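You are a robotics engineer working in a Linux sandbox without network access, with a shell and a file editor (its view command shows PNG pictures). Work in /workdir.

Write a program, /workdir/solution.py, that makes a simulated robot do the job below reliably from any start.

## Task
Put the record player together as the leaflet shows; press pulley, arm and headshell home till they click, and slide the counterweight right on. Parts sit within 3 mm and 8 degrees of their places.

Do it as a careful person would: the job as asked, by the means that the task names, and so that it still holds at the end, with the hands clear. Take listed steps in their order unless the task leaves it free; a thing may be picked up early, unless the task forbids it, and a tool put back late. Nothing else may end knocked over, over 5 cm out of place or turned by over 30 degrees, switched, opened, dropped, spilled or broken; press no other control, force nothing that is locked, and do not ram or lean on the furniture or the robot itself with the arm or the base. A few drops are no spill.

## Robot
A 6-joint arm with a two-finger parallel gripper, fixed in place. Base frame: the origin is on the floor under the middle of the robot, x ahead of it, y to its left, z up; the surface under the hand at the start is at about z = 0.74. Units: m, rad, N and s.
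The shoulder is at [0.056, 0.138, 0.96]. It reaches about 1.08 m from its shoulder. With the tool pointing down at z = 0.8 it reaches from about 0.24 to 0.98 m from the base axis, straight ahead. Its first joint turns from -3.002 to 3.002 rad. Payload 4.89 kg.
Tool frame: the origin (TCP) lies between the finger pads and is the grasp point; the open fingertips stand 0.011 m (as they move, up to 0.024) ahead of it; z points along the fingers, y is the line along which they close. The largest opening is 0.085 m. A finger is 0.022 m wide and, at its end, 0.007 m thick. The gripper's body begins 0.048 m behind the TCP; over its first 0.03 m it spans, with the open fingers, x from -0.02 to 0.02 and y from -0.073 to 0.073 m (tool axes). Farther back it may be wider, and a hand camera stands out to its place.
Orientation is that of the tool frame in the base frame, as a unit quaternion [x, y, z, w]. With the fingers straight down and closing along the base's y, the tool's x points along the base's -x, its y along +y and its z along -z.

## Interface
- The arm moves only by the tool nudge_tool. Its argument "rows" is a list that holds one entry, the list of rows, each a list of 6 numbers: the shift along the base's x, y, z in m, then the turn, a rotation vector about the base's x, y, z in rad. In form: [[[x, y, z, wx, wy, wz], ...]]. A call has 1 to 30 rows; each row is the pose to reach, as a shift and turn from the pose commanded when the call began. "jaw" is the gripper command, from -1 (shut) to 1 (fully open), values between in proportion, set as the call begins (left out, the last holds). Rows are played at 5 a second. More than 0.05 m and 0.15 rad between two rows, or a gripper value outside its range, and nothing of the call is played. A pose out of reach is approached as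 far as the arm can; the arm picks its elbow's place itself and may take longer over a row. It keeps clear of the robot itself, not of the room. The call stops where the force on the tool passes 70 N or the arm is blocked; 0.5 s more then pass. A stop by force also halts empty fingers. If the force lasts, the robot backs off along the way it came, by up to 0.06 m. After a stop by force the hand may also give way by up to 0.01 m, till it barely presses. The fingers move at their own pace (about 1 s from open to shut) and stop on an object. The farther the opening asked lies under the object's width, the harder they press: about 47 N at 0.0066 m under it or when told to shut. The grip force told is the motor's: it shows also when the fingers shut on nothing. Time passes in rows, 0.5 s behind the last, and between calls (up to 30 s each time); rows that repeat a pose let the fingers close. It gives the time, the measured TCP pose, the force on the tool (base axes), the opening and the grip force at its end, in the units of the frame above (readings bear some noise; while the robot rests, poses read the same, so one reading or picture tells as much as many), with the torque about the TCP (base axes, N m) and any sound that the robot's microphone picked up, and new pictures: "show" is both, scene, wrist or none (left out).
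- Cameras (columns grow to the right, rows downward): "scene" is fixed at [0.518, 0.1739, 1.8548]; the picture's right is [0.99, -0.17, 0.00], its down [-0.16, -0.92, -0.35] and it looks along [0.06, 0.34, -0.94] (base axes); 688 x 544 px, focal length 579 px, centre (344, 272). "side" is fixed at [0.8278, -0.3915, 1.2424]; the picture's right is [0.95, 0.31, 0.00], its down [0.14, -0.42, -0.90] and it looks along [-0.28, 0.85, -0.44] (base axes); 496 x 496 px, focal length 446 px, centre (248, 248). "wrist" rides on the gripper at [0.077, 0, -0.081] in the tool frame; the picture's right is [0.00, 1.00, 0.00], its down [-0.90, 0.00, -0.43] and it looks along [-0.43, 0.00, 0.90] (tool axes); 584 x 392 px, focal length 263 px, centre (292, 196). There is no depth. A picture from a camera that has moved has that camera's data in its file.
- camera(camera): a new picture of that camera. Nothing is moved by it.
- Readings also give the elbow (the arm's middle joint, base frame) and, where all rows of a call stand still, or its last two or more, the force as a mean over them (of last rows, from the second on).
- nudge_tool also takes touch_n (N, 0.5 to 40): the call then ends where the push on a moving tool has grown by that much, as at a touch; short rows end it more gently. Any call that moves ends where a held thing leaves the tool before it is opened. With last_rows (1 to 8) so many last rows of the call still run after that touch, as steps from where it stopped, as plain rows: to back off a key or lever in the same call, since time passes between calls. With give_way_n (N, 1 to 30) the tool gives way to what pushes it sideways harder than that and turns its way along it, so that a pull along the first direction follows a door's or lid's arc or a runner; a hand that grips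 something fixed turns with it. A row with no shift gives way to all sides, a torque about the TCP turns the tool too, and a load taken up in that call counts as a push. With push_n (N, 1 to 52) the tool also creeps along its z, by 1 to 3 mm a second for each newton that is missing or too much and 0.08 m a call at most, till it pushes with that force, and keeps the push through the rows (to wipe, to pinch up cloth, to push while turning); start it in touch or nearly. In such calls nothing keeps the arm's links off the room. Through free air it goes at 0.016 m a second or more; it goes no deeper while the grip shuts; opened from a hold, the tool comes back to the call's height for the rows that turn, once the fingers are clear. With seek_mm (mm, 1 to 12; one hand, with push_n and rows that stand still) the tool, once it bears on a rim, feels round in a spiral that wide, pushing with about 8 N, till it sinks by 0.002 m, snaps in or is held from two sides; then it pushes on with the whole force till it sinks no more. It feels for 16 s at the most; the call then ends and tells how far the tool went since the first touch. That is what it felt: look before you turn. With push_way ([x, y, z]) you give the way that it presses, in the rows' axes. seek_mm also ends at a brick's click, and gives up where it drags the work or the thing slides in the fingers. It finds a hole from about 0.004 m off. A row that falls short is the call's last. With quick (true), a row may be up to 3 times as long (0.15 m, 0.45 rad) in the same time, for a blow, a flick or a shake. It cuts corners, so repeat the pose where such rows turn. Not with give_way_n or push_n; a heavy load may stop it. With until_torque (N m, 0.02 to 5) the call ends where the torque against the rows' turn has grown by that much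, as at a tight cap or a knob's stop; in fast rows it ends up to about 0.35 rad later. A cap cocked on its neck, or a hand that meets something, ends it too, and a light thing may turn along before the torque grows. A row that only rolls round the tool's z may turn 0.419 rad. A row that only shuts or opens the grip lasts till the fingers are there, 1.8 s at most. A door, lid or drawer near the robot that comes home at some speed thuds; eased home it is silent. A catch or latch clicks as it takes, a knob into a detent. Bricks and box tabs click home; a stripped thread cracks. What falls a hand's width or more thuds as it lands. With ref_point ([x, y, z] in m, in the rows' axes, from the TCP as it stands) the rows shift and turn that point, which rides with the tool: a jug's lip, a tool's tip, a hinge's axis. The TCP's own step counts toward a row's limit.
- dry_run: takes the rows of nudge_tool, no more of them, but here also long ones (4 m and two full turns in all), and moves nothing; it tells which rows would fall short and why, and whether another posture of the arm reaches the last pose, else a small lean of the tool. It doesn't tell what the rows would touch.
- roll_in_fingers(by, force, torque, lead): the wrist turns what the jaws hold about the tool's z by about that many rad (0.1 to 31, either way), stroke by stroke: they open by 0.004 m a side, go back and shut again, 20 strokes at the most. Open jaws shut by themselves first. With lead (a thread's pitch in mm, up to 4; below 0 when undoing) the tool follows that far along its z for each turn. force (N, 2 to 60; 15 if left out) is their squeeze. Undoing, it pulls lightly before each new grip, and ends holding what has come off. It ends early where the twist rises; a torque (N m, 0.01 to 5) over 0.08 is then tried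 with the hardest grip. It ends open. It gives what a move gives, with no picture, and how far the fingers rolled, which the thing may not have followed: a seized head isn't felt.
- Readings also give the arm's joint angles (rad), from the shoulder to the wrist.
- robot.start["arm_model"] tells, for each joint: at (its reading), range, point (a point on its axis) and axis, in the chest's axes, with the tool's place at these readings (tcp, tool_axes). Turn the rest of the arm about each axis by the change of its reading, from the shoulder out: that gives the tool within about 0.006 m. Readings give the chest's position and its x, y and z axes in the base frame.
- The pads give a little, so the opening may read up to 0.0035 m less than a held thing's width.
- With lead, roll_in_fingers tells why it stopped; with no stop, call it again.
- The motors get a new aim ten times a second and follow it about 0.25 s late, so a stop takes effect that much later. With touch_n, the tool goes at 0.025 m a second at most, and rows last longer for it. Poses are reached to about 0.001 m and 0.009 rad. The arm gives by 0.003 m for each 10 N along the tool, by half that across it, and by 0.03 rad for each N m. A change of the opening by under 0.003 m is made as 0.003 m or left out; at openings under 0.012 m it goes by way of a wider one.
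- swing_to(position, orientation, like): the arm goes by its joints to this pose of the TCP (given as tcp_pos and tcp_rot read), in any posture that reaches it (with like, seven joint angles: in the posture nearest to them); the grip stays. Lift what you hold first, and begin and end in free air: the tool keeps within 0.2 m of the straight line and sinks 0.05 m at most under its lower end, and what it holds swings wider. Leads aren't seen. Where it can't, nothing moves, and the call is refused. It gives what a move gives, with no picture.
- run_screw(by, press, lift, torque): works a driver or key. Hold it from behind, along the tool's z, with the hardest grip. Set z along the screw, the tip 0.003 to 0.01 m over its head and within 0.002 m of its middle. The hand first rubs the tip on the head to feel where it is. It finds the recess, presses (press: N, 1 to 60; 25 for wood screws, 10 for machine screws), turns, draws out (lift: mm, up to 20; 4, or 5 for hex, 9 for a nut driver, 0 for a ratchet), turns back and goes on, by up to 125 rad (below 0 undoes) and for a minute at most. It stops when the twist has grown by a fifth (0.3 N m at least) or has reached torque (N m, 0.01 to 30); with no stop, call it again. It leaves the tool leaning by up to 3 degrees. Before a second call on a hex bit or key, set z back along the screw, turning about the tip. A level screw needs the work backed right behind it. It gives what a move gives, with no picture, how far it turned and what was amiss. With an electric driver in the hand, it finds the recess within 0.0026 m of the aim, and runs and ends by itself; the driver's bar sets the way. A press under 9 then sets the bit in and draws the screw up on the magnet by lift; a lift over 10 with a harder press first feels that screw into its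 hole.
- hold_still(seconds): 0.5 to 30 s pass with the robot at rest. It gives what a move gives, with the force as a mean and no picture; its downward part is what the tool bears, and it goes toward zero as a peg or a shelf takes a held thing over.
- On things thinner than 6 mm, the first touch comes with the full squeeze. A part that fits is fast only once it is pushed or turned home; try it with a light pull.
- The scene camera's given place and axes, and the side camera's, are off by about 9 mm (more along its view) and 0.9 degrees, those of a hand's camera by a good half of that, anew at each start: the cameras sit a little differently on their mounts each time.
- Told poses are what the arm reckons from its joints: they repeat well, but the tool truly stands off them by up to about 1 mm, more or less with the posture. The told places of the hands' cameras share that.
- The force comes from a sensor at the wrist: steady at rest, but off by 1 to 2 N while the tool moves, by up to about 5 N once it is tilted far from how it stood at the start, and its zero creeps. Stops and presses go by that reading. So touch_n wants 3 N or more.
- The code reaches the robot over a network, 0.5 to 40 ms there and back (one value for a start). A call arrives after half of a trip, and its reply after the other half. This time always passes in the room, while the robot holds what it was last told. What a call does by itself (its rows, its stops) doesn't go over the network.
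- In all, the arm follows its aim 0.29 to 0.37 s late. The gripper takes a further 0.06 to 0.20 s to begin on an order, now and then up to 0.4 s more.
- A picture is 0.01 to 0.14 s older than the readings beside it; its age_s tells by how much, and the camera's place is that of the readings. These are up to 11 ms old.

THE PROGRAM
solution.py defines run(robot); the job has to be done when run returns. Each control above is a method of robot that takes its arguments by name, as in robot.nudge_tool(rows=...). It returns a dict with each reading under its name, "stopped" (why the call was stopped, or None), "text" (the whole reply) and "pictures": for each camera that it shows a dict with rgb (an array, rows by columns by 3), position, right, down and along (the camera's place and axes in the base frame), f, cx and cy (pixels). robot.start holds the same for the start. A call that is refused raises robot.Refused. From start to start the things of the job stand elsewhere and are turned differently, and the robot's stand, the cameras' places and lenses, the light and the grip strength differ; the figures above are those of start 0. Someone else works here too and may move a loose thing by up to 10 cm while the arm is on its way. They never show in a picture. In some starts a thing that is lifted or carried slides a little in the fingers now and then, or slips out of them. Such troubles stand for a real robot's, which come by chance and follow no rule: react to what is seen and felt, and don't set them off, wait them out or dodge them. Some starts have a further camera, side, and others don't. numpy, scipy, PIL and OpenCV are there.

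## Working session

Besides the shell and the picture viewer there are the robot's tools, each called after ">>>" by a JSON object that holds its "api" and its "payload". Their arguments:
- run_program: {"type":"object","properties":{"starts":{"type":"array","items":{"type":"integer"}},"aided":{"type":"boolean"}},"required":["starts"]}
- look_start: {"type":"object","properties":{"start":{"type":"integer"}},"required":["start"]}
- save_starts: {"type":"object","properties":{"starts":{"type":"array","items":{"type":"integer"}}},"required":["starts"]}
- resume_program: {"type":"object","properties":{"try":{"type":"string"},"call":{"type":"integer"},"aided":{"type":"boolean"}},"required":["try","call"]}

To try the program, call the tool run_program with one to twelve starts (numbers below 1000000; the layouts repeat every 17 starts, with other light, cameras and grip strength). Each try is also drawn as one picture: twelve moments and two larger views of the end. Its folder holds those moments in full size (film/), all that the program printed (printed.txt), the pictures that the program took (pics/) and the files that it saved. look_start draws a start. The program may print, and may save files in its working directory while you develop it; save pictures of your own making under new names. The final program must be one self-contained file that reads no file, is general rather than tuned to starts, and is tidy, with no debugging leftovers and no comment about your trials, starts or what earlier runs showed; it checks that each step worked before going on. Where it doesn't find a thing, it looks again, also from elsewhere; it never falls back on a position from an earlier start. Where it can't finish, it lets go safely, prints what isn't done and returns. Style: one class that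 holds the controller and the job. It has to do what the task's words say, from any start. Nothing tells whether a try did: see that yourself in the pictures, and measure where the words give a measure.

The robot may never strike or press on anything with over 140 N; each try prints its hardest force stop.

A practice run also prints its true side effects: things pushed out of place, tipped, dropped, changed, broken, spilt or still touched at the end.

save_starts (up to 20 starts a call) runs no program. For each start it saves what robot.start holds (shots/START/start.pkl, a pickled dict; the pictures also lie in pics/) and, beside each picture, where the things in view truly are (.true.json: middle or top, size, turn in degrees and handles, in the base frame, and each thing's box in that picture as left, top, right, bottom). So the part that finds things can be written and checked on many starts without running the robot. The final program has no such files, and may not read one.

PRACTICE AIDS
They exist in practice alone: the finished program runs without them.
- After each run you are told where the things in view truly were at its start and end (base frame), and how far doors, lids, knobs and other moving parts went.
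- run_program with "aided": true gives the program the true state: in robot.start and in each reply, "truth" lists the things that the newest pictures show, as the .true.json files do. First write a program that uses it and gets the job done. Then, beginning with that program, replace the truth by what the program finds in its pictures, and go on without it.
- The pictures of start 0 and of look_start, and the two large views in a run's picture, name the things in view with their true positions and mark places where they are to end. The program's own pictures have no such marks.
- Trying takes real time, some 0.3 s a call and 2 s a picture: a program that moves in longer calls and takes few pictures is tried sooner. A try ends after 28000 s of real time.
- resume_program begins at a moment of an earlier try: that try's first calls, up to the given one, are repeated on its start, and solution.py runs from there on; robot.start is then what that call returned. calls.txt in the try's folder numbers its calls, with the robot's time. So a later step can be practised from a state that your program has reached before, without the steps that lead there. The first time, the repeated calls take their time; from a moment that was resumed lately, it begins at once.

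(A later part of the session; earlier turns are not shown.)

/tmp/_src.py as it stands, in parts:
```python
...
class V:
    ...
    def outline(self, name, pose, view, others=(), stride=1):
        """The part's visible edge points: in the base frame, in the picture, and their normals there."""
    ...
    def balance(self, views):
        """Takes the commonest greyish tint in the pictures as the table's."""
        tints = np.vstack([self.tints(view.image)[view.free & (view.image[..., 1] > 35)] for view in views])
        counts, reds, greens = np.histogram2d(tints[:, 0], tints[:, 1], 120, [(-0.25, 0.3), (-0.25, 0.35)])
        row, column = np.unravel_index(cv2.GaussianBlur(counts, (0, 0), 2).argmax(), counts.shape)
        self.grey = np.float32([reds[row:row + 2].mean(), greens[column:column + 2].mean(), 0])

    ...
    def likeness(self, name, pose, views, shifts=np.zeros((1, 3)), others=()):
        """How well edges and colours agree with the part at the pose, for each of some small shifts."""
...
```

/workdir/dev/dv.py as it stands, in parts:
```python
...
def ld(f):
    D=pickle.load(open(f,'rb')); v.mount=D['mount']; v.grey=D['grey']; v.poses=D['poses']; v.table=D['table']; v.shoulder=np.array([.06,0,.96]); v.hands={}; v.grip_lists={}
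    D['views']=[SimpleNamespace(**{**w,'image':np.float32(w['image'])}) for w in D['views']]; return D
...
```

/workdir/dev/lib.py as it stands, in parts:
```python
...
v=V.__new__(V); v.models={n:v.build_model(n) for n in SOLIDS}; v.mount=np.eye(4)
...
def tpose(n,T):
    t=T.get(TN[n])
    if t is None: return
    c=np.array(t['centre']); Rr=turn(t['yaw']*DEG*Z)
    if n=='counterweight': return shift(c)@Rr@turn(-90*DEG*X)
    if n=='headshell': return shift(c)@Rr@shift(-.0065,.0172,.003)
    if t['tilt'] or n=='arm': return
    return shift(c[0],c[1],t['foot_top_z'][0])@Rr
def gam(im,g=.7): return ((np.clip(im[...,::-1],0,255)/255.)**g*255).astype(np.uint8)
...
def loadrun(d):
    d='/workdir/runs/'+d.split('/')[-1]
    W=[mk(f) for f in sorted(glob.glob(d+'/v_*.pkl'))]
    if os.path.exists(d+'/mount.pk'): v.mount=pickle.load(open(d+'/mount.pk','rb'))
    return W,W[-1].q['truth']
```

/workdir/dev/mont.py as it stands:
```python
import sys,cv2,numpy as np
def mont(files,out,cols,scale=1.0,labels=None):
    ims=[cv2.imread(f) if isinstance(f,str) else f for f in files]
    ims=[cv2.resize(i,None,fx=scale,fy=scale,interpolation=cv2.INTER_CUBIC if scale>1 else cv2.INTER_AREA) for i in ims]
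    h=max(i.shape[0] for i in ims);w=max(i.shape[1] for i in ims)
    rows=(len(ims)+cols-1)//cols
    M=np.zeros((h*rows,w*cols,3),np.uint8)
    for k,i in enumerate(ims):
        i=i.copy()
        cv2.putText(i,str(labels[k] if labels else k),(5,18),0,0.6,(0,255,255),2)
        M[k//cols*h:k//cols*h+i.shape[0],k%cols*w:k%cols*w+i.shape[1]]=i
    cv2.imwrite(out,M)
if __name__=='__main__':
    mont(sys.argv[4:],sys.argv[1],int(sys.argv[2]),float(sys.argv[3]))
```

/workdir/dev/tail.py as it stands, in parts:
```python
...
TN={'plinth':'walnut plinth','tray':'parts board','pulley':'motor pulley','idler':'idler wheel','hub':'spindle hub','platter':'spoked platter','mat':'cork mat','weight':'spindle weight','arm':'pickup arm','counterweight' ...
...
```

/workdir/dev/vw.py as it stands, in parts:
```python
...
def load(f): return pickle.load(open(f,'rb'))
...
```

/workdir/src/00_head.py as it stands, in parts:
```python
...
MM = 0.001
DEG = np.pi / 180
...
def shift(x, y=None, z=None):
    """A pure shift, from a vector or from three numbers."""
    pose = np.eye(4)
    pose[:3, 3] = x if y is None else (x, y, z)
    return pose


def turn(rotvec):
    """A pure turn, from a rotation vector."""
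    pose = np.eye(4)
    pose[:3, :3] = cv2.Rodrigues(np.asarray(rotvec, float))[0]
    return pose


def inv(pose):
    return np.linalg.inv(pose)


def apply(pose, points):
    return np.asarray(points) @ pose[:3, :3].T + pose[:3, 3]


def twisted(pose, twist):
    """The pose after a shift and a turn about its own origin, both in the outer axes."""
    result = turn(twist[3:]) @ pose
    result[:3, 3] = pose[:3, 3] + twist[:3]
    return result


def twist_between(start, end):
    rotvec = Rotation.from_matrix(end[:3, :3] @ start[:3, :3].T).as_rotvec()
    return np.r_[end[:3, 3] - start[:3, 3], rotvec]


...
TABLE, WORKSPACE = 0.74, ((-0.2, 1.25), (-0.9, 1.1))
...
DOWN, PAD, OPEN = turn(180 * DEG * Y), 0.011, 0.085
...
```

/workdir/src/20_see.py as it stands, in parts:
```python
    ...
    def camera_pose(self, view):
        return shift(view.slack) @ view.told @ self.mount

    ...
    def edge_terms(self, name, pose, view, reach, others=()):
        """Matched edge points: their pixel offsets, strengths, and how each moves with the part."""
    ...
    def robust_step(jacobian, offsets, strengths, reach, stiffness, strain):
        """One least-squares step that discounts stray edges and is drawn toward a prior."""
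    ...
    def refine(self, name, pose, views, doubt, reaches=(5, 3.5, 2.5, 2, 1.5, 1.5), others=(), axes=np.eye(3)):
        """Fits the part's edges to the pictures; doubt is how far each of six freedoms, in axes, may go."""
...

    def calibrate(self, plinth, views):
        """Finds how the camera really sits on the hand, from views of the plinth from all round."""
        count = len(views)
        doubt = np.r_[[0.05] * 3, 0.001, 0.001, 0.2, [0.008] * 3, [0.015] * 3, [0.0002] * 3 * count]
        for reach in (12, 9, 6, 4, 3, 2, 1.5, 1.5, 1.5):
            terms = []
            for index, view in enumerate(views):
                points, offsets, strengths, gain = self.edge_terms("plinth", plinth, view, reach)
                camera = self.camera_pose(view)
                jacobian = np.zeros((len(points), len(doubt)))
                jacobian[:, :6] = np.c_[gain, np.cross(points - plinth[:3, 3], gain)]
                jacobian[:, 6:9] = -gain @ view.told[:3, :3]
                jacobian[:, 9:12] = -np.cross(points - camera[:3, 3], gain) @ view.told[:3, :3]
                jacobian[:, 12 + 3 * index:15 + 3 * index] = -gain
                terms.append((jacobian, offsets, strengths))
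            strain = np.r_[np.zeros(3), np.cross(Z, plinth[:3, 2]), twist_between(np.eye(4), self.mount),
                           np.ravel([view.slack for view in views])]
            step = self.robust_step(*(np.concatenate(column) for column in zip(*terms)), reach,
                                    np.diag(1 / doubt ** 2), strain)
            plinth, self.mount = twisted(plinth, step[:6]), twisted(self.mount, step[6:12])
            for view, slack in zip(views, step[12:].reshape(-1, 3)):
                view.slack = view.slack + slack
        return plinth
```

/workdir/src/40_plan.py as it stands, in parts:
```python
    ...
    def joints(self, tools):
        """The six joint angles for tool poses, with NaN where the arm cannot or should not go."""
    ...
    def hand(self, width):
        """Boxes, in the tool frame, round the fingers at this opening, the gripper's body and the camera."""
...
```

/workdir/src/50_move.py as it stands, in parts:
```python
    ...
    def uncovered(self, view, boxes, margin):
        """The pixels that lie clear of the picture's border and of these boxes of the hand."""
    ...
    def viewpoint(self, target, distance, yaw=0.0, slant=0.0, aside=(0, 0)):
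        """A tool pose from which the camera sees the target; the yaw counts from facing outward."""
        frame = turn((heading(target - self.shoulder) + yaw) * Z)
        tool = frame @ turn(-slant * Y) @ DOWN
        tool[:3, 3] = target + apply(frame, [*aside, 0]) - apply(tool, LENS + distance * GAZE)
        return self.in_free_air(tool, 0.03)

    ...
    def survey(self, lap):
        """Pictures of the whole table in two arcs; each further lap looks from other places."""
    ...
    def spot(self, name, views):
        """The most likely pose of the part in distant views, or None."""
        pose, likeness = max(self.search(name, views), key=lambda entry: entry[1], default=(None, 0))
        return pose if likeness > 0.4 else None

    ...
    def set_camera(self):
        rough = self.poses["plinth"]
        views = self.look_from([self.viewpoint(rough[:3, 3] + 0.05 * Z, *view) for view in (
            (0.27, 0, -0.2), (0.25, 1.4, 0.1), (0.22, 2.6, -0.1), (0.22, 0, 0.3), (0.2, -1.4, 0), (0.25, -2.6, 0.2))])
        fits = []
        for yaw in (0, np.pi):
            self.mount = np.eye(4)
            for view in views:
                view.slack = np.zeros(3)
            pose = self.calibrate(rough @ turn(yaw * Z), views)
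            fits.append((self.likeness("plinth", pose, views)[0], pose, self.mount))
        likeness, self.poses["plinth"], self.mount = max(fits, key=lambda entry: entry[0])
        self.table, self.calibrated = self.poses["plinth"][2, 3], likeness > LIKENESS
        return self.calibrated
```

```bash
cd /workdir; cat build.py dev/tail.py dev/lib.py dev/dv.py dev/br.sh; ls runs/010_start10 | head -30; head -40 runs/010_start10/log.txt | cut -c1-220
```

```text
import glob,sys
s=open('/workdir/src/00_head.py').read().rstrip()+"\n\n\nclass Assembler:\n"+"\n\n".join(open(f).read().rstrip() for f in sorted(glob.glob('/workdir/src/[1-8]*.py')))+"\n"
if len(sys.argv)>1:
    s+=open('/workdir/dev/tail.py').read()+"\nRESUME=%r\n"%(sys.argv[2] if len(sys.argv)>2 else None)
else: s+='\n\ndef run(robot):\n    Assembler(robot).assemble()\n'
open('/workdir/solution.py','w').write(s); compile(s,'solution.py','exec')


# ---- dev instrumentation
import pickle, time, os, sys, json
np.set_printoptions(precision=1, suppress=True, linewidth=170)
TN={'plinth':'walnut plinth','tray':'parts board','pulley':'motor pulley','idler':'idler wheel','hub':'spindle hub','platter':'spoked platter','mat':'cork mat','weight':'spindle weight','arm':'pickup arm','counterweight':'counterweight','headshell':'headshell','leaflet':'record player leaflet'}
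class Wrap:
    def __init__(s,r): s.r=r; s.n=0; s.start=r.start; s.Refused=r.Refused; s.truth={}; s.log=open('log.txt','w'); s.t=0; s.T={}; s.N={}
    def __getattr__(s,k):
        f=getattr(s.r,k)
        def g(**a):
            s.n+=1; t0=time.time(); d=f(**a); s.T[k]=s.T.get(k,0)+time.time()-t0; s.N[k]=s.N.get(k,0)+1; s.t=d.get('time') or s.t
            for x in d.get('truth') or []: s.truth[x['name']]=x
            if k!='camera':
                extra=[l for l in d['text'].split('\n') if not l.startswith(('time','tcp_','force:','moment','grip_w','finger_f','joint','elbow','chest','truth','mean '))]
                o={q:w for q,w in a.items() if q not in('rows','push_way')}
                extra=[e.replace('the force on the tool changed by as much as was asked; the commanded pose now lies on the row\'s line, as far along as the tool got','touch') for e in extra]
                if 'jaw' in o or 'touch_n' in o and len(extra)<2 and all(e.endswith('touch') for e in extra): o={}; extra=[e for e in extra if not e.endswith('touch')]
                if o or extra: s.log.write('  #%d t%.0f %s n%d p%s F%s w%.1f %s\n'%(s.n,s.t,o,len(a.get('rows',[[]])[0]),np.array(d['tcp_pos'])*1e3,np.array(d['force']),d['grip_width']*1e3,' | '.join(extra)[:330])); s.log.flush()
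            return d
        return g
def tw(a,b): return twist_between(a,b)*[1e3,1e3,1e3,57.3,57.3,57.3]
KEEP=('mount','calibrated','grey','table','bare','poses','done','held','grip','clicked','presses','placings','doubted')
class Dev(Assembler):
    def L(s,*a): s.robot.log.write('#%d t%.0f '%(s.robot.n,s.robot.t)+' '.join(str(x) for x in a)+'\n'); s.robot.log.flush()
    def save(s,tag,views,items):
        pickle.dump(dict(views=[{k:(np.uint8(w) if k=='image' else w) for k,w in vars(v).items() if k not in('paints','edges')} for v in views],items=items,mount=s.mount,grey=s.grey,poses=dict(s.poses),table=s.table,truth=dict(s.robot.truth),grip=s.grip),open('d_%03d_%s.pk'%(s.robot.n,tag),'wb'))
    def terr(s,n,P):
        t=s.robot.truth.get(TN[n])
        return '' if t is None else 'truth d%s tilt %s'%((apply(P,s.models[n].middle)-t['centre'])*1e3,t['tilt'])
    def look_from(s,tools):
        s.views=super().look_from(tools); return s.views
    def survey(s,lap):
        r=super().survey(lap); s.L('survey',lap); s.save('survey',r,[]); return r
    def spot(s,n,views):
        r=super().spot(n,views)
        if r is None: s.L('spot none',n)
        return r
    def take_stock(s):
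        if RESUME: vars(s).update(pickle.load(open(RESUME,'rb'))); return
        super().take_stock(); s.L('stock',tw(np.eye(4),s.mount),s.table,list(s.poses))
    def inspect(s,n,place):
        P,l=super().inspect(n,place); s.L('inspect',n,'%.2f'%l,apply(P,s.models[n].middle)*1e3,'up',P[2,:3].round(2).tolist(),s.terr(n,P),*(['misfit',np.array(s.misfit(n,P))*[1e3,1e3,57.3]] if n in SEATS and s.misfit(n,P)[1]<.02 else [])); s.save('insp_'+n,s.views,[(n,P)]); return P,l
    def next_move(s,n):
        t0=time.time(); p,i=super().next_move(n)
        s.L('plan',n,'cost %.1f slants %d %d w%.0f o%.0f r%.0f seat %d %.0fs'%(p.cost,*[np.arccos(np.clip(-(x@p.grip)[2,2],-1,1))/DEG for x in(p.take,p.leave)],p.width*1e3,p.opening*1e3,p.release*1e3,i,time.time()-t0)); return p,i
    def pick(s,n,p):
        try: super().pick(n,p)
        finally: s.L('pick',n,tw(p.take,s.poses[n]),'l %.2f'%s.likeness(n,s.poses[n],s.views)[0],'w %.1f'%(s.width*1e3)); s.save('pick_'+n,s.views,[(n,s.poses[n])])
    def see_in_hand(s,views):
        g=s.grip; l=super().see_in_hand(views); s.L('inhand','%.2f'%l,tw(inv(g),inv(s.grip)),s.terr(s.held,views[-1].tool@inv(s.grip))); s.save('hand_'+s.held,views[-1:],[(s.held,views[-1].tool@inv(s.grip))]); return l
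    def see_base(s,n,views):
        P=s.poses[n]; l=super().see_base(n,views); s.L('base',n,'%.2f'%l,tw(P,s.poses[n])); s.save('base_'+n,views,[(n,s.poses[n])]); return l
    def creep(s,*a,**k):
        r=super().creep(*a,**k); s.L('creep short %.1f'%(r*1e3),s.force); return r
    def install(s,n):
        if RESUME and n in s.done: s.done.remove(n); return True
        return super().install(n)
    def advance(s,n):
        pickle.dump({k:getattr(s,k) for k in KEEP},open('state_%03d_%s.pk'%(s.robot.n,n),'wb'))
        try: return super().advance(n)
        except Setback as e: s.L('SETBACK',e); raise
def run(robot):
    t0=time.time(); d=Dev(Wrap(robot))
    try: d.assemble()
    finally: d.L('END',d.done,'real %.0f'%(time.time()-t0),{k:(d.robot.N[k],round(x)) for k,x in d.robot.T.items()})
import sys,glob,pickle,time; sys.path.insert(0,'/workdir/dev')
import os
_src=open('/workdir/src/00_head.py').read()+"\n\nclass V:\n"+"\n".join(open(f).read() for f in sorted(glob.glob('/workdir/src/[1-8]*.py')))
open('/tmp/_src.py','w').write(_src)
exec(compile(_src,'/tmp/_src.py','exec'))
np.set_printoptions(precision=2,suppress=True,linewidth=170)
from mont import mont
FM=np.zeros((392,584),np.uint8)
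cv2.fillPoly(FM,[np.array([(0,290),(110,280),(160,220),(210,220),(212,280),(180,355),(405,355),(365,280),(365,220),(420,220),(470,280),(584,290),(584,392),(0,392)])],1)
FM[:4]=1;FM[:,:4]=1;FM[:,-4:]=1
TN={'plinth':'walnut plinth','tray':'parts board','pulley':'motor pulley','idler':'idler wheel','hub':'spindle hub','platter':'spoked platter','mat':'cork mat','weight':'spindle weight','arm':'pickup arm','counterweight':'counterweight','headshell':'headshell','leaflet':'record player leaflet','stand':'peg stand'}
v=V.__new__(V); v.models={n:v.build_model(n) for n in SOLIDS}; v.mount=np.eye(4)
def mk(f):
    q=pickle.load(open(f,'rb')); T=shift(q['position']); T[:3,:3]=Rotation.from_matrix(np.array([q['right'],q['down'],q['along']]).T).as_matrix()
    return SimpleNamespace(told=T,slack=np.zeros(3),focal=q['f'],centre=np.array([q['cx']-.5,q['cy']-.5]),image=cv2.GaussianBlur(q['rgb'].astype(np.float32),(0,0),.6),free=FM==0,q=q,name=f.split('/')[-1][6:-4])
def tpose(n,T):
    t=T.get(TN[n])
    if t is None: return
    c=np.array(t['centre']); Rr=turn(t['yaw']*DEG*Z)
    if n=='counterweight': return shift(c)@Rr@turn(-90*DEG*X)
    if n=='headshell': return shift(c)@Rr@shift(-.0065,.0172,.003)
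    if t['tilt'] or n=='arm': return
    return shift(c[0],c[1],t['foot_top_z'][0])@Rr
def gam(im,g=.7): return ((np.clip(im[...,::-1],0,255)/255.)**g*255).astype(np.uint8)
def crop(w,c,r,size=260,items=(),vv=None):
    vv=vv or v
    u=vv.project(w,np.array(c)); d=np.linalg.norm(vv.camera_pose(w)[:3,3]-c); h=r*w.focal/d; k=size/2/h
    im=cv2.warpAffine(gam(w.image),np.array([[k,0,size/2-k*u[0]],[0,k,size/2-k*u[1]]]),(size,size),flags=cv2.INTER_CUBIC)
    for n,P in items:
        for a in (vv.outline(n,P,w)[1]-u)*k+size/2:
            if abs(a).max()<5000: cv2.circle(im,(int(a[0]*8),int(a[1]*8)),4,(0,255,0),-1,cv2.LINE_AA,3)
    return im
def loadrun(d):
    d='/workdir/runs/'+d.split('/')[-1]
    W=[mk(f) for f in sorted(glob.glob(d+'/v_*.pkl'))]
    if os.path.exists(d+'/mount.pk'): v.mount=pickle.load(open(d+'/mount.pk','rb'))
    return W,W[-1].q['truth']
from lib import *
def ld(f):
    D=pickle.load(open(f,'rb')); v.mount=D['mount']; v.grey=D['grey']; v.poses=D['poses']; v.table=D['table']; v.shoulder=np.array([.06,0,.96]); v.hands={}; v.grip_lists={}
    D['views']=[SimpleNamespace(**{**w,'image':np.float32(w['image'])}) for w in D['views']]; return D
if __name__=='__main__':
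    run=glob.glob('/workdir/runs/'+sys.argv[1]+'*')[0]; size=int(sys.argv[2]); ims=[];lab=[]
    for pat in sys.argv[3:]:
      for f in sorted(glob.glob(run+'/d_'+pat+'*.pk')):
        D=ld(f)
        for w in D['views']:
            w.image[~w.free]=w.image[~w.free]*[.8,.8,1]+[0,0,18]
            if D['items']: n,P=D['items'][0]; ims.append(crop(w,apply(P,v.models[n].middle),v.models[n].size*.55+.012,size,D['items']))
            else: ims.append(cv2.resize(gam(w.image),(size,size*392//584),interpolation=cv2.INTER_AREA))
            lab.append(f.split('/')[-1][2:-3][:16])
    mont(ims,'/workdir/dev/a.png',min(len(ims),1500//size),1,lab)
#!/bin/bash
# brief log: only the unusual lines
for d in /workdir/runs/$1*; do echo "== $d"; python3 - $d <<'P'
import sys,re
L=open(sys.argv[1]+'/log.txt').read().split('\n')
for l in L:
    keep=any(k in l for k in('SETBACK','END','seek','spot none','stopped','Traceback','thud')) or 'survey' in l and not l.startswith('#25 ')
    m=re.search(r'inspect (\w+) (\S+)',l)
    if m and float(m[2])<.6: keep=True
    m=re.search(r'plan \w+ cost (\S+)',l)
    if m and float(m[1])>1.2: keep=True
    m=re.search(r'inhand (\S+) \[(.*?)\]',l)
    if m and (float(m[1])<.45 or max(abs(float(x)) for x in m[2].split())>1.6): keep=True
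    m=re.search(r'base \w+ (\S+) \[(.*?)\]',l)
    if m and (float(m[1])<.45 or max(abs(float(x)) for x in m[2].split())>1.2): keep=True
    m=re.search(r'misfit \[(.*?)\]',l)
    if m and any(abs(float(x))>t for x,t in zip(m[1].split(),(1.3,1.3,2.5))): keep=True
    if keep: print(re.sub(r' +',' ',l)[:260])
print('snaps',sum('snap' in l for l in L))
P
done
calls.txt
d_025_survey.pk
film
film.png
log.txt
pics
printed.txt
solution.py
state_039_pulley.pk
state_041_pulley.pk
state_043_pulley.pk
state_045_pulley.pk
state_047_pulley.pk
state_049_pulley.pk
state_051_pulley.pk
state_053_pulley.pk
state_055_pulley.pk
state_057_pulley.pk
#25 t45 survey 0
#39 t85 stock [ 1.  -3.8 -2.   0.1 -0.2 -0.7] 0.7406206572374456 ['plinth', 'leaflet', 'tray', 'platter', 'mat', 'weight', 'hub', 'idler', 'arm', 'counterweight', 'headshell', 'pulley']
#40 t116 SETBACK the place is out of reach
#42 t118 SETBACK the place is out of reach
#44 t120 SETBACK the place is out of reach
#46 t122 SETBACK the place is out of reach
#48 t123 SETBACK the place is out of reach
#50 t125 SETBACK the place is out of reach
#52 t127 SETBACK the place is out of reach
#54 t129 SETBACK the place is out of reach
#56 t130 SETBACK the place is out of reach
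#58 t132 SETBACK the place is out of reach
#61 t141 END [] real 115 {'nudge_tool': (43, 55), 'camera': (18, 7)}
```

```bash
cd /workdir/dev; export OMP_NUM_THREADS=1 OPENBLAS_NUM_THREADS=1; cat > /tmp/a.py <<'E'
import sys; sys.path.insert(0,'/workdir/dev')
from dv import *
S=pickle.load(open('/workdir/runs/010_start10/state_039_pulley.pk','rb'))
D=ld('/workdir/runs/010_start10/d_025_survey.pk')
vars(v).update(S)
for n,P in v.poses.items():
    t=D['truth'].get(TN[n]); print(n,apply(P,v.models[n].middle)*1e3,P[2,:3], t and np.array(t['centre'])*1e3, t and t['tilt'])
v.width=OPEN; v.held=None
place=apply(v.poses['pulley'],v.models['pulley'].middle)
for a in np.array([(0.15, 0.42), (0.15, -0.42), (-0.1, 0)]):
    T=v.viewpoint(place,.165,aside=a*.165); print(T[:3,3],v.joints(T))
E
python3 /tmp/a.py; grep -n "stock\|survey" ../runs/010_start11/log.txt ../runs/010_start5/log.txt | cut -c1-200; head -20 ../runs/010_start11/log.txt | cut -c1-200
```

```text
plinth [462.81 424.88 799.37] [-0.  0.  1.] [463. 424. 793.] 0
leaflet [712.81 809.17 878.86] [0.01 0.   1.  ] [731. 818. 873.] 0
tray [687.3  186.58 761.53] [-0.   -0.01  1.  ] [688. 186. 762.] 0
platter [217.15 606.56 774.66] [-0. -0.  1.] [217. 606. 775.] 0
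mat [320.7  796.05 771.53] [-0.01  0.    1.  ] [321. 796. 771.] 0
weight [728.36 492.13 757.99] [ 0. -0.  1.] [729. 492. 757.] 0
hub [639.9   57.93 778.17] [-0.01 -0.    1.  ] [641.  58. 777.] 0
idler [594.31 184.14 763.84] [0.01 0.   1.  ] [595. 184. 763.] 0
arm [774.46 231.51 760.56] [1.   0.09 0.02] [774. 232. 760.] 90
counterweight [744.88 268.24 767.35] [-0.   -1.   -0.01] [745. 268. 766.] 90
headshell [660.02 135.32 760.5 ] [0.07 0.01 1.  ] [661. 136. 759.] 90
pulley [1148.01 -642.    746.22] [-1.   -0.    0.02] [512. 159. 747.] 90
[ 1.21 -0.6   0.81] [nan nan nan nan nan nan]
[ 1.14 -0.72  0.81] [nan nan nan nan nan nan]
[ 1.14 -0.64  0.81] [nan nan nan nan nan nan]
../runs/010_start11/log.txt:1:#26 t50 survey 0
../runs/010_start11/log.txt:2:#65 t160 survey 1
../runs/010_start11/log.txt:3:#79 t202 stock [-2.5  0.4 -5.8 -1.1  1.3 -0.5] 0.7390737233750158 ['plinth', 'leaflet', 'tray', 'platter', 'mat', 'weight', 'hub', 'idler', 'arm', 'counterweight', 'heads
../runs/010_start11/log.txt:62:#323 t643 survey 0
../runs/010_start11/log.txt:63:#345 t697 survey 1
../runs/010_start11/log.txt:64:#369 t753 survey 2
../runs/010_start5/log.txt:1:#25 t44 survey 0
../runs/010_start5/log.txt:2:#38 t90 stock [ 4.5 -3.9  3.1  0.1 -0.6  0.5] 0.7401246418211704 ['plinth', 'leaflet', 'tray', 'platter', 'mat', 'weight', 'hub', 'idler', 'arm', 'counterweight', 'headshe
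#26 t50 survey 0
#65 t160 survey 1
#79 t202 stock [-2.5  0.4 -5.8 -1.1  1.3 -0.5] 0.7390737233750158 ['plinth', 'leaflet', 'tray', 'platter', 'mat', 'weight', 'hub', 'idler', 'arm', 'counterweight', 'headshell', 'pulley']
#87 t246 inspect pulley 0.75 [ 475.2 -306.9  745.7] up [0.0, 0.0, 1.0] truth d[-6.8  3.1 -1.3] tilt 0
#87 t246 plan pulley cost 0.7 slants 0 0 w14 o30 r30 seat 1 1s
#92 t255 pick pulley [  0.   0.   0.   0.   0. -15.] l 0.29 w 31.0
#92 t255 SETBACK the pulley is not where it was
#100 t266 inspect pulley 0.83 [ 475.8 -306.9  745.7] up [0.0, 0.0, 1.0] truth d[-6.2  3.1 -1.3] tilt 0
#100 t266 plan pulley cost 0.7 slants 0 0 w14 o30 r30 seat 1 1s
#105 t275 pick pulley [  0.   0.   0.   0.   0. -15.] l 0.28 w 29.5
#105 t275 SETBACK the pulley is not where it was
#113 t286 inspect pulley 0.79 [ 476.4 -307.7  745.7] up [0.0, -0.0, 1.0] truth d[-5.6  2.3 -1.3] tilt 0
#113 t286 plan pulley cost 0.7 slants 0 0 w14 o30 r30 seat 1 1s
#120 t299 creep short -0.1 [-0.7  0.4  0.9]
#122 t302 pick pulley [0. 0. 0. 0. 0. 0.] l 0.86 w 14.0
#126 t308 inhand 0.75 [-0.5 -1.5  2.  -0.1  9.3  0. ] truth d[-4.8 -0.  -4.1] tilt 0
#126 t308 base plinth 0.81 [-0.1  1.2  1.3  0.  -0.  -0.1]
#129 t314 creep short 9.9 [ 1.7 -1.1  0.7]
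  #130 t318 {'push_n': 12} n15 p[525.4 -96.6 828.1] F[ 2.2 -1.3 11.4] w14.0 
#136 t327 creep short 8.3 [0.  0.  0.7]
```

```bash
cd /workdir/dev; export OMP_NUM_THREADS=1 OPENBLAS_NUM_THREADS=1; ls ../runs/010_start11/pics | head -40 | tr '\n' ' '; cat ../runs/010_start11/pics/$(ls ../runs/010_start11/pics | grep json | sed -n 5p); sed -n 24,42p ../runs/010_start11/calls.txt | cut -c1-150; python3 - <<'E'
import sys; sys.path.insert(0,'/workdir/dev')
from lib import *
for d in sorted(glob.glob('/workdir/runs/00[67]_*')):
    if os.path.exists(d+'/mount.pk'):
        M=pickle.load(open(d+'/mount.pk','rb')); print(d[-12:],twist_between(np.eye(4),M)*[1e3,1e3,1e3,57.3,57.3,57.3])
E
```

```text
000_scene.json 000_scene.png 000_side.json 000_side.png 000_wrist.json 000_wrist.png 006_wrist.json 006_wrist.png 009_wrist.json 009_wrist.png 011_wrist.json 011_wrist.png 014_wrist.json 014_wrist.png 016_wrist.json 016_wrist.png 019_wrist.json 019_wrist.png 021_wrist.json 021_wrist.png 024_wrist.json 024_wrist.png 026_wrist.json 026_wrist.png 029_wrist.json 029_wrist.png 031_wrist.json 031_wrist.png 034_wrist.json 034_wrist.png 040_wrist.json 040_wrist.png 043_wrist.json 043_wrist.png 045_wrist.json 045_wrist.png 049_wrist.json 049_wrist.png 052_wrist.json 052_wrist.png {"position": [0.3772, 0.3068, 1.2449], "right": [-0.6961, 0.7179, 0.0005], "down": [0.698, 0.6765, 0.2348], "along": [0.1682, 0.1638, -0.9721], "f": 263.2, "cx": 292.0, "cy": 196.0, "age_s": 0.073}24 47.1 s camera
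25 50.5 s nudge_tool
26 50.6 s camera
27 75.5 s nudge_tool
28 80.6 s nudge_tool
29 82.4 s nudge_tool
30 82.4 s camera
31 87.3 s nudge_tool
32 87.3 s camera
33 91.2 s nudge_tool
34 91.2 s camera
35 96.3 s nudge_tool
36 98.7 s nudge_tool
37 98.8 s camera
38 103.4 s nudge_tool
39 103.4 s camera
40 107.9 s nudge_tool
41 107.9 s camera
42 115.2 s nudge_tool
s/006_start0 [-5.51  3.03 -1.12 -0.42 -0.39 -0.15]
/006_start10 [ 1.15 -3.83 -1.93  0.07 -0.2  -0.62]
/006_start11 [ 0.18  7.5  -3.32 -0.29  0.81  0.12]
s/006_start5 [ 4.28 -3.66  2.56  0.07 -0.46  0.35]
007_start109 [ 2.74  6.91  1.64  0.77 -0.22  0.1 ]
007_start127 [-7.91 -0.32 -8.44  0.45 -0.56 -0.13]
/007_start18 [  1.8    4.02 -11.79  -0.35   0.33  -0.6 ]
007_start184 [ 3.46  2.91  7.25  0.06 -0.32 -0.32]
007_start202 [-6.81  3.55 -3.95  0.03 -0.08  0.36]
/007_start36 [-0.47  1.78 -1.36 -0.46 -0.28  0.43]
/007_start54 [  5.31   4.72 -10.97  -0.12   0.08  -0.22]
/007_start72 [-2.23  1.12  0.61  0.69  0.05  0.28]
```

```bash
cd /workdir/dev; export OMP_NUM_THREADS=1 OPENBLAS_NUM_THREADS=1; ls ../runs/006_start11 | tr '\n' ' ' | cut -c1-900; echo; ls ../runs/007_start18 | tr '\n' ' ' | cut -c1-500; echo; grep -c camera ../runs/010_start11/calls.txt; ls ../runs/010_start11/pics | grep wrist.png | head -36 | tr '\n' ' '; cat t0.py mont.py
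```

```text
calls.txt film film.png mount.pk pics printed.txt solution.py surv.pk v_000_survey.pkl v_001_survey.pkl v_002_survey.pkl v_003_survey.pkl v_004_survey.pkl v_005_survey.pkl v_006_cal.pkl v_007_cal.pkl v_008_cal.pkl v_009_cal.pkl v_010_cal.pkl v_011_cal.pkl v_012_cork-mat.pkl v_013_cork-mat.pkl v_014_spoked-platter.pkl v_015_spoked-platter.pkl v_016_motor-pulley.pkl v_017_motor-pulley.pkl v_018_idler-wheel.pkl v_019_idler-wheel.pkl v_020_headshell.pkl v_021_headshell.pkl v_022_counterweight.pkl v_023_counterweight.pkl v_024_spindle-weight.pkl v_025_spindle-weight.pkl v_026_spindle-hub.pkl v_027_spindle-hub.pkl v_028_pickup-arm.pkl v_029_pickup-arm.pkl 

calls.txt film film.png mount.pk pics printed.txt solution.py surv.pk v_000_survey.pkl v_001_survey.pkl v_002_survey.pkl v_003_survey.pkl v_004_survey.pkl v_005_survey.pkl v_006_survey.pkl v_007_survey.pkl v_008_survey.pkl v_009_survey.pkl v_010_cal.pkl v_011_cal.pkl v_012_cal.pkl v_013_cal.pkl v_014_cal.pkl v_015_cal.pkl v_016_cork-mat.pkl v_017_cork-mat.pkl v_018_spoked-platter.pkl v_019_spoked-platter.pkl v_020_motor-pulley.pkl v_021_motor-pulley.pkl v_022_idler-wheel.pkl v_023_idler-wheel.pk

139
000_wrist.png 006_wrist.png 009_wrist.png 011_wrist.png 014_wrist.png 016_wrist.png 019_wrist.png 021_wrist.png 024_wrist.png 026_wrist.png 029_wrist.png 031_wrist.png 034_wrist.png 040_wrist.png 043_wrist.png 045_wrist.png 049_wrist.png 052_wrist.png 054_wrist.png 060_wrist.png 062_wrist.png 065_wrist.png 067_wrist.png 070_wrist.png 072_wrist.png 074_wrist.png 077_wrist.png 079_wrist.png 081_wrist.png 084_wrist.png 088_wrist.png 091_wrist.png 093_wrist.png 097_wrist.png 099_wrist.png 101_wrist.png import sys,glob,pickle,time; sys.path.insert(0,'/workdir/dev')
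exec(open('/workdir/src/00_head.py').read()+"\nclass V:\n"+open('/workdir/src/20_see.py').read())
np.set_printoptions(precision=2,suppress=True,linewidth=170)
from mont import mont
FM=np.zeros((392,584),np.uint8)
cv2.fillPoly(FM,[np.array([(0,290),(110,280),(160,220),(210,220),(212,280),(180,355),(405,355),(365,280),(365,220),(420,220),(470,280),(584,290),(584,392),(0,392)])],1)
FM[:4]=1;FM[:,:4]=1;FM[:,-4:]=1
def mk(f):
    q=pickle.load(open(f,'rb')); T=shift(q['position']); T[:3,:3]=Rotation.from_matrix(np.array([q['right'],q['down'],q['along']]).T).as_matrix()
    return SimpleNamespace(told=T,slack=np.zeros(3),focal=q['f'],centre=np.array([q['cx']-.5,q['cy']-.5]),image=cv2.GaussianBlur(q['rgb'].astype(np.float32),(0,0),.6),free=FM==0,q=q,name=f.split('/')[-1][6:-4])
def draw(v,items,view,size=400,pad=8):
    u=np.vstack([v.outline(n,P,view)[1] for n,P in items]); u=u[(u>0).all(1)&(u<[584,392]).all(1)]
    if not len(u): return np.zeros((size,size,3),np.uint8)
    c=(u.min(0)+u.max(0))/2; h=(u.max(0)-u.min(0)).max()/2+pad; k=size/2/h
    im=((np.clip(view.image[...,::-1],0,255)/255.)**.6*255).astype(np.uint8)
    im=cv2.warpAffine(im,np.array([[k,0,size/2-k*c[0]],[0,k,size/2-k*c[1]]]),(size,size),flags=cv2.INTER_CUBIC)
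    for a in (u-c)*k+size/2: cv2.circle(im,(int(a[0]*8),int(a[1]*8)),6,(0,255,0),-1,cv2.LINE_AA,3)
    return im
v=V(); v.models={n:v.build_model(n) for n in SOLIDS}
if __name__=='__main__':
  print({n:(len(m.edges),len(m.skin)) for n,m in v.models.items()})
  for d in sorted(glob.glob('/workdir/runs/006_*')):
    W=[mk(f) for f in sorted(glob.glob(d+'/v_*.pkl'))]; v.mount=np.eye(4)
    t=W[-1].q['truth']['walnut plinth']; P0=shift(*t['centre'][:2],.74)@turn(t['yaw']*DEG*Z)
    t0=time.time(); C=W[6:12]; P=v.calibrate(P0,C)
    print(d[-8:],time.time()-t0,twist_between(np.eye(4),v.mount)*1000,twist_between(P0,P)*1000)
    print(np.array([w.slack for w in C]).T*1000,[np.median(abs(v.edge_terms('plinth',P,w,1.5)[1])).round(2) for w in C])
    pickle.dump(v.mount,open(d+'/mount.pk','wb'))
  L=[t for f in glob.glob('/workdir/runs/006_start5/v_029*') for n,t in pickle.load(open(f,'rb'))['truth'].items() if 'leaf' in n or 'stand' in n]; print(L)
import sys,cv2,numpy as np
def mont(files,out,cols,scale=1.0,labels=None):
    ims=[cv2.imread(f) if isinstance(f,str) else f for f in files]
    ims=[cv2.resize(i,None,fx=scale,fy=scale,interpolation=cv2.INTER_CUBIC if scale>1 else cv2.INTER_AREA) for i in ims]
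    h=max(i.shape[0] for i in ims);w=max(i.shape[1] for i in ims)
    rows=(len(ims)+cols-1)//cols
    M=np.zeros((h*rows,w*cols,3),np.uint8)
    for k,i in enumerate(ims):
        i=i.copy()
        cv2.putText(i,str(labels[k] if labels else k),(5,18),0,0.6,(0,255,255),2)
        M[k//cols*h:k//cols*h+i.shape[0],k%cols*w:k%cols*w+i.shape[1]]=i
    cv2.imwrite(out,M)
if __name__=='__main__':
    mont(sys.argv[4:],sys.argv[1],int(sys.argv[2]),float(sys.argv[3]))
```

```bash
cd /workdir/dev; export OMP_NUM_THREADS=1 OPENBLAS_NUM_THREADS=1; cat >> lib.py <<'E'
import json
NOM=np.eye(4); NOM[:3,:3]=Rotation.from_matrix(np.array([[0,1,0],[-.9,0,-.43],[-.43,0,.9]]).T).as_matrix(); NOM[:3,3]=[.077,0,-.081]
def frompic(f,width=OPEN,margin=5):
    q=json.load(open(f[:-4]+'.json')); T=shift(q['position']); T[:3,:3]=Rotation.from_matrix(np.array([q['right'],q['down'],q['along']]).T).as_matrix()
    w=SimpleNamespace(told=T,slack=np.zeros(3),tool=T@inv(NOM),focal=q['f'],centre=np.array([q['cx']-.5,q['cy']-.5]),image=cv2.GaussianBlur(cv2.imread(f)[...,::-1].astype(np.float32),(0,0),.6))
    m=v.mount; v.mount=np.eye(4) if margin>10 else m; w.free=v.uncovered(w,v.hand(width)[:-2],margin); v.mount=m
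    return w
def pics(run): return sorted(glob.glob('/workdir/runs/'+run+'/pics/*_wrist.png'))[1:]
v.shoulder=np.array([.06,0,.96]); v.hands={}; v.grip_lists={}; v.table=TABLE; v.poses={}; v.done=[]; v.held=None; v.width=OPEN
E
cat > /tmp/a.py <<'E'
import sys; sys.path.insert(0,'/workdir/dev')
from dv import *
F=pics('010_start11'); 
D=ld('/workdir/runs/010_start11/d_026_survey.pk'); T=D['truth']; P=tpose('plinth',T); print(T['walnut plinth'])
v.mount=np.eye(4)
W=[frompic(f,margin=31) for f in F[9:15]+F[24:30]]
v.mount=pickle.load(open('/workdir/runs/006_start11/mount.pk','rb'))
ims=[]
for w in W:
    im=gam(w.image).copy()
    for a in v.outline('plinth',P,w)[1]: cv2.circle(im,(int(a[0]),int(a[1])),1,(0,255,0),-1)
    im[~w.free]//=2
    ims.append(im)
mont(ims,'/workdir/dev/a.png',4,.64)
E
python3 /tmp/a.py
```

```text
{'name': 'walnut plinth', 'centre': [0.626, -0.136, 0.793], 'size': [0.31, 0.23, 0.106], 'yaw': 7.0, 'tilt': 0, 'foot_top_z': [0.74, 0.846]}
```

View /workdir/dev/a.png

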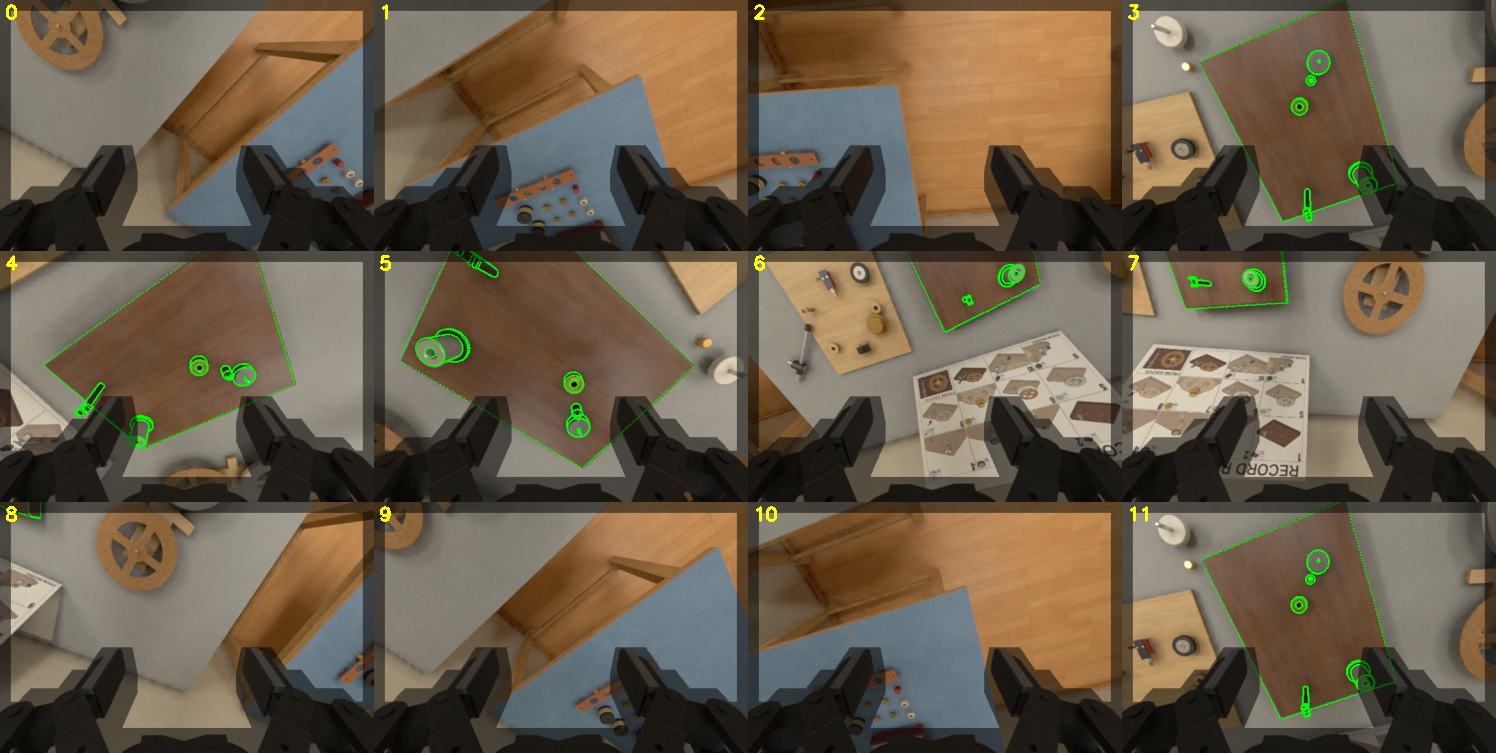

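```bash
cd /workdir; export OMP_NUM_THREADS=1 OPENBLAS_NUM_THREADS=1; python3 - <<'E'
s=open('src/20_see.py').read()
old=s[s.index("    def calibrate(self, plinth, views):"):]
new='''    def agreement(self, name, pose, views, others=()):
        """The share of the part's visible edges that lie right on edges of the pictures."""
        terms = [self.edge_terms(name, pose, view, 1.5, others) for view in views]
        offsets, strengths = (np.concatenate([term[index] for term in terms]) for index in (1, 2))
        return (((abs(offsets) < 0.7) * strengths).sum() + 10) / (len(offsets) + 15)

    def calibrate(self, plinth, sightings, views):
        """Finds how the camera really sits on the hand, from the plinth's seeming pose in views from all round."""
        count = len(views)
        doubt = np.r_[[0.05] * 3, 0.001, 0.001, 0.2, [0.008] * 3, [0.015] * 3, [0.0002] * 3 * count]
        for reach in (6, 5, 4, 3, 2, 1.5, 1.5, 1.5):
            terms = []
            for index, view in enumerate(views):
                points, offsets, strengths, gain = self.edge_terms("plinth", plinth, view, reach)
                if reach == 6:
                    offsets = (gain * (apply(sightings[index] @ inv(plinth), points) - points)).sum(1)
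                    strengths = np.ones(len(points))
                camera = self.camera_pose(view)
                jacobian = np.zeros((len(points), len(doubt)))
                jacobian[:, :6] = np.c_[gain, np.cross(points - plinth[:3, 3], gain)]
                jacobian[:, 6:9] = -gain @ view.told[:3, :3]
                jacobian[:, 9:12] = -np.cross(points - camera[:3, 3], gain) @ view.told[:3, :3]
                jacobian[:, 12 + 3 * index:15 + 3 * index] = -gain
                terms.append((jacobian, offsets, strengths))
            strain = np.r_[np.zeros(3), np.cross(Z, plinth[:3, 2]), twist_between(np.eye(4), self.mount),
                           np.ravel([view.slack for view in views])]
            step = self.robust_step(*(np.concatenate(column) for column in zip(*terms)), reach,
                                    np.diag(1 / doubt ** 2), strain)
            plinth, self.mount = twisted(plinth, step[:6]), twisted(self.mount, step[6:12])
            for view, slack in zip(views, step[12:].reshape(-1, 3)):
                view.slack = view.slack + slack
        return plinth
'''
open('src/20_see.py','w').write(s.replace(old,new))
s=open('src/50_move.py').read()
old=s[s.index("        fits = []\n        for yaw in (0, np.pi):"):]
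new='''        return self.fit_camera(rough, views)

    def sighting(self, rough, view):
        """Where the plinth seems to be in one view of a camera that is not yet set right, and the likeness."""
        shifts = np.mgrid[-36:37:1.5, -36:37:1.5, 0:1].reshape(3, -1).T * MM
        ranked = []
        for rise, yaw in itertools.product(np.arange(-16, 17, 4) * MM, np.arange(-2, 3) * 1.2 * DEG):
            guess = shift(rise * Z) @ rough @ turn(yaw * Z)
            scores = self.likeness("plinth", guess, [view], shifts)
            ranked.append((scores.max(), shift(shifts[scores.argmax()]) @ guess))
        fits = [self.refine("plinth", guess, [view], [0.01, 0.01, 0.01, 0.015, 0.015, 0.03], (5, 4, 3, 2, 1.5))
                for _, guess in sorted(ranked, key=lambda entry: -entry[0])[:3]]
        return max(((pose, self.agreement("plinth", pose, [view])) for pose in fits), key=lambda entry: entry[1])

    def fit_camera(self, rough, views):
        self.mount = np.eye(4)
        turned = [[self.sighting(rough @ turn(yaw * Z), view) for view in views] for yaw in (0, np.pi)]
        sightings = max(turned, key=lambda entries: sum(merit for _, merit in entries))
        self.dbg = turned
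        plinth = self.calibrate(max(sightings, key=lambda entry: entry[1])[0], [pose for pose, _ in sightings], views)
        self.poses["plinth"], self.table = plinth, plinth[2, 3]
        self.calibrated = True
        return self.calibrated
'''
open('src/50_move.py','w').write(s.replace(old,new))
E
cat > dev/tc.py <<'E'
from dv import *
sets=[]
for d in sorted(glob.glob('/workdir/runs/00[67]_*')):
    W,T=loadrun(d); sets.append((d[-12:],[w for w in W if w.name=='cal'],[w for w in W if w.name=='survey'],tpose('plinth',T),v.mount))
for r,k,m in(('010_start11',12,'006_start11'),('010_start11',30,'006_start11'),('010_start5',12,'006_start5'),('010_start10',12,'006_start10')):
    D=ld(sorted(glob.glob('/workdir/runs/'+r+'/d_*survey.pk'))[0]); v.mount=np.eye(4)
    sets.append((r,[frompic(f,margin=31) for f in pics(r)[k:k+6]],D['views'],tpose('plinth',D['truth']),pickle.load(open('/workdir/runs/'+m+'/mount.pk','rb'))))
rng=np.random.default_rng(int(sys.argv[1]))
K=[1e3,1e3,1e3,57.3,57.3,57.3]
for n,C,S,P,M in sets[int(sys.argv[1])%2::2]:
    v.mount=np.eye(4); v.balance(S); v.poses={}; v.table=TABLE
    t0=time.time(); rough=v.spot('plinth',S); t1=time.time()
    v.fit_camera(rough,C)
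    print(n,'%.0f %.0fs'%(t1-t0,time.time()-t1),'rough',(twist_between(P,rough)*K).round(0)[[0,1,2,5]],'err',(twist_between(M,v.mount)*K).round(1),[round(sum(m for _,m in e),1) for e in v.dbg],np.array([m for _,m in max(v.dbg,key=lambda e:sum(m for _,m in e))]),np.array([v.agreement('plinth',v.poses['plinth'],[w]) for w in C]),flush=True)
E
cd dev; (python3 tc.py 0 > /tmp/o0 2>&1 &) ; python3 tc.py 1 >/tmp/o1 2>&1; sleep 5; cat /tmp/o0 /tmp/o1
```

```text
s/006_start0 20 16s rough [-11.  -2.  -5.  -1.] err [-0.2  0.1 -0.   0.   0.1 -0.1] [np.float32(5.0), np.float32(1.0)] [0.8  0.81 0.8  0.91 0.78 0.87] [0.82 0.81 0.81 0.89 0.8  0.86]
/006_start11 18 14s rough [-12.  -5.  -4.   2.] err [ 0. -0. -0. -0. -0.  0.] [np.float32(4.5), np.float32(0.9)] [0.75 0.86 0.82 0.45 0.75 0.84] [0.77 0.87 0.84 0.79 0.79 0.84]
007_start109 4 15s rough [ 0. -3.  1. -1.] err [-0. -0.  0. -0.  0. -0.] [np.float32(4.3), np.float32(1.2)] [0.77 0.74 0.64 0.74 0.75 0.63] [0.77 0.74 0.64 0.7  0.74 0.63]
/007_start18 4 13s rough [-5. -5. -9.  0.] err [-0.   0.1 -0.   0.   0.  -0. ] [np.float32(4.9), np.float32(1.2)] [0.76 0.83 0.79 0.86 0.85 0.82] [0.77 0.83 0.79 0.84 0.86 0.82]
007_start202 4 13s rough [-1.  8. -1.  0.] err [ 0.1 -0.   0.1  0.  -0.   0. ] [np.float32(4.3), np.float32(1.0)] [0.69 0.8  0.72 0.65 0.69 0.78] [0.67 0.8  0.7  0.7  0.68 0.77]
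/006_start10 5 17s rough [ 2.  6. -3. -1.] err [-0.1 -0.   0.  -0.   0.  -0. ] [np.float32(4.9), np.float32(1.2)] [0.88 0.84 0.76 0.83 0.82 0.82] [0.87 0.84 0.76 0.83 0.82 0.8 ]
s/006_start5 20 15s rough [ 1.  4. -7.  2.] err [ 0.  0.  0.  0. -0.  0.] [np.float32(4.8), np.float32(1.1)] [0.88 0.79 0.74 0.84 0.83 0.72] [0.88 0.78 0.74 0.83 0.83 0.72]
007_start127 18 13s rough [ -5.  13. -13.  -0.] err [-0. -0.  0. -0.  0.  0.] [np.float32(4.0), np.float32(0.8)] [0.83 0.87 0.75 0.26 0.54 0.77] [0.83 0.86 0.75 0.72 0.82 0.76]
007_start184 16 13s rough [-4.  3.  0.  1.] err [-0.1 -0.   0.1  0.   0.  -0.1] [np.float32(4.5), np.float32(1.0)] [0.82 0.73 0.68 0.8  0.73 0.77] [0.82 0.74 0.68 0.8  0.71 0.77]
/007_start36 4 377s rough [-5.  2. -2.  0.] err [ 0.1 -0.   0.1  0.  -0.   0. ] [np.float32(4.6), np.float32(0.9)] [0.78 0.77 0.76 0.82 0.75 0.71] [0.78 0.76 0.78 0.82 0.73 0.7 ]
/007_start72 4 13s rough [ 5.  0. -2.  0.] err [ 0.1 -0.   0.1  0.  -0.   0. ] [np.float32(4.8), np.float32(1.1)] [0.85 0.83 0.73 0.82 0.8  0.74] [0.85 0.83 0.73 0.81 0.79 0.74]
010_start11 19 15s rough [-14.  -2.  -6.   0.] err [-0.1  0.2 -0.1  0.   0.  -0.1] [np.float32(4.8), np.float32(0.8)] [0.85 0.81 0.82 0.79 0.87 0.66] [0.86 0.82 0.82 0.78 0.84 0.62]
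010_start10 5 14s rough [ 5.  6. -4. -1.] err [-0.2  0.  -0.1 -0.   0.  -0.1] [np.float32(4.9), np.float32(1.0)] [0.87 0.82 0.77 0.83 0.82 0.8 ] [0.86 0.82 0.76 0.8  0.82 0.85]
```

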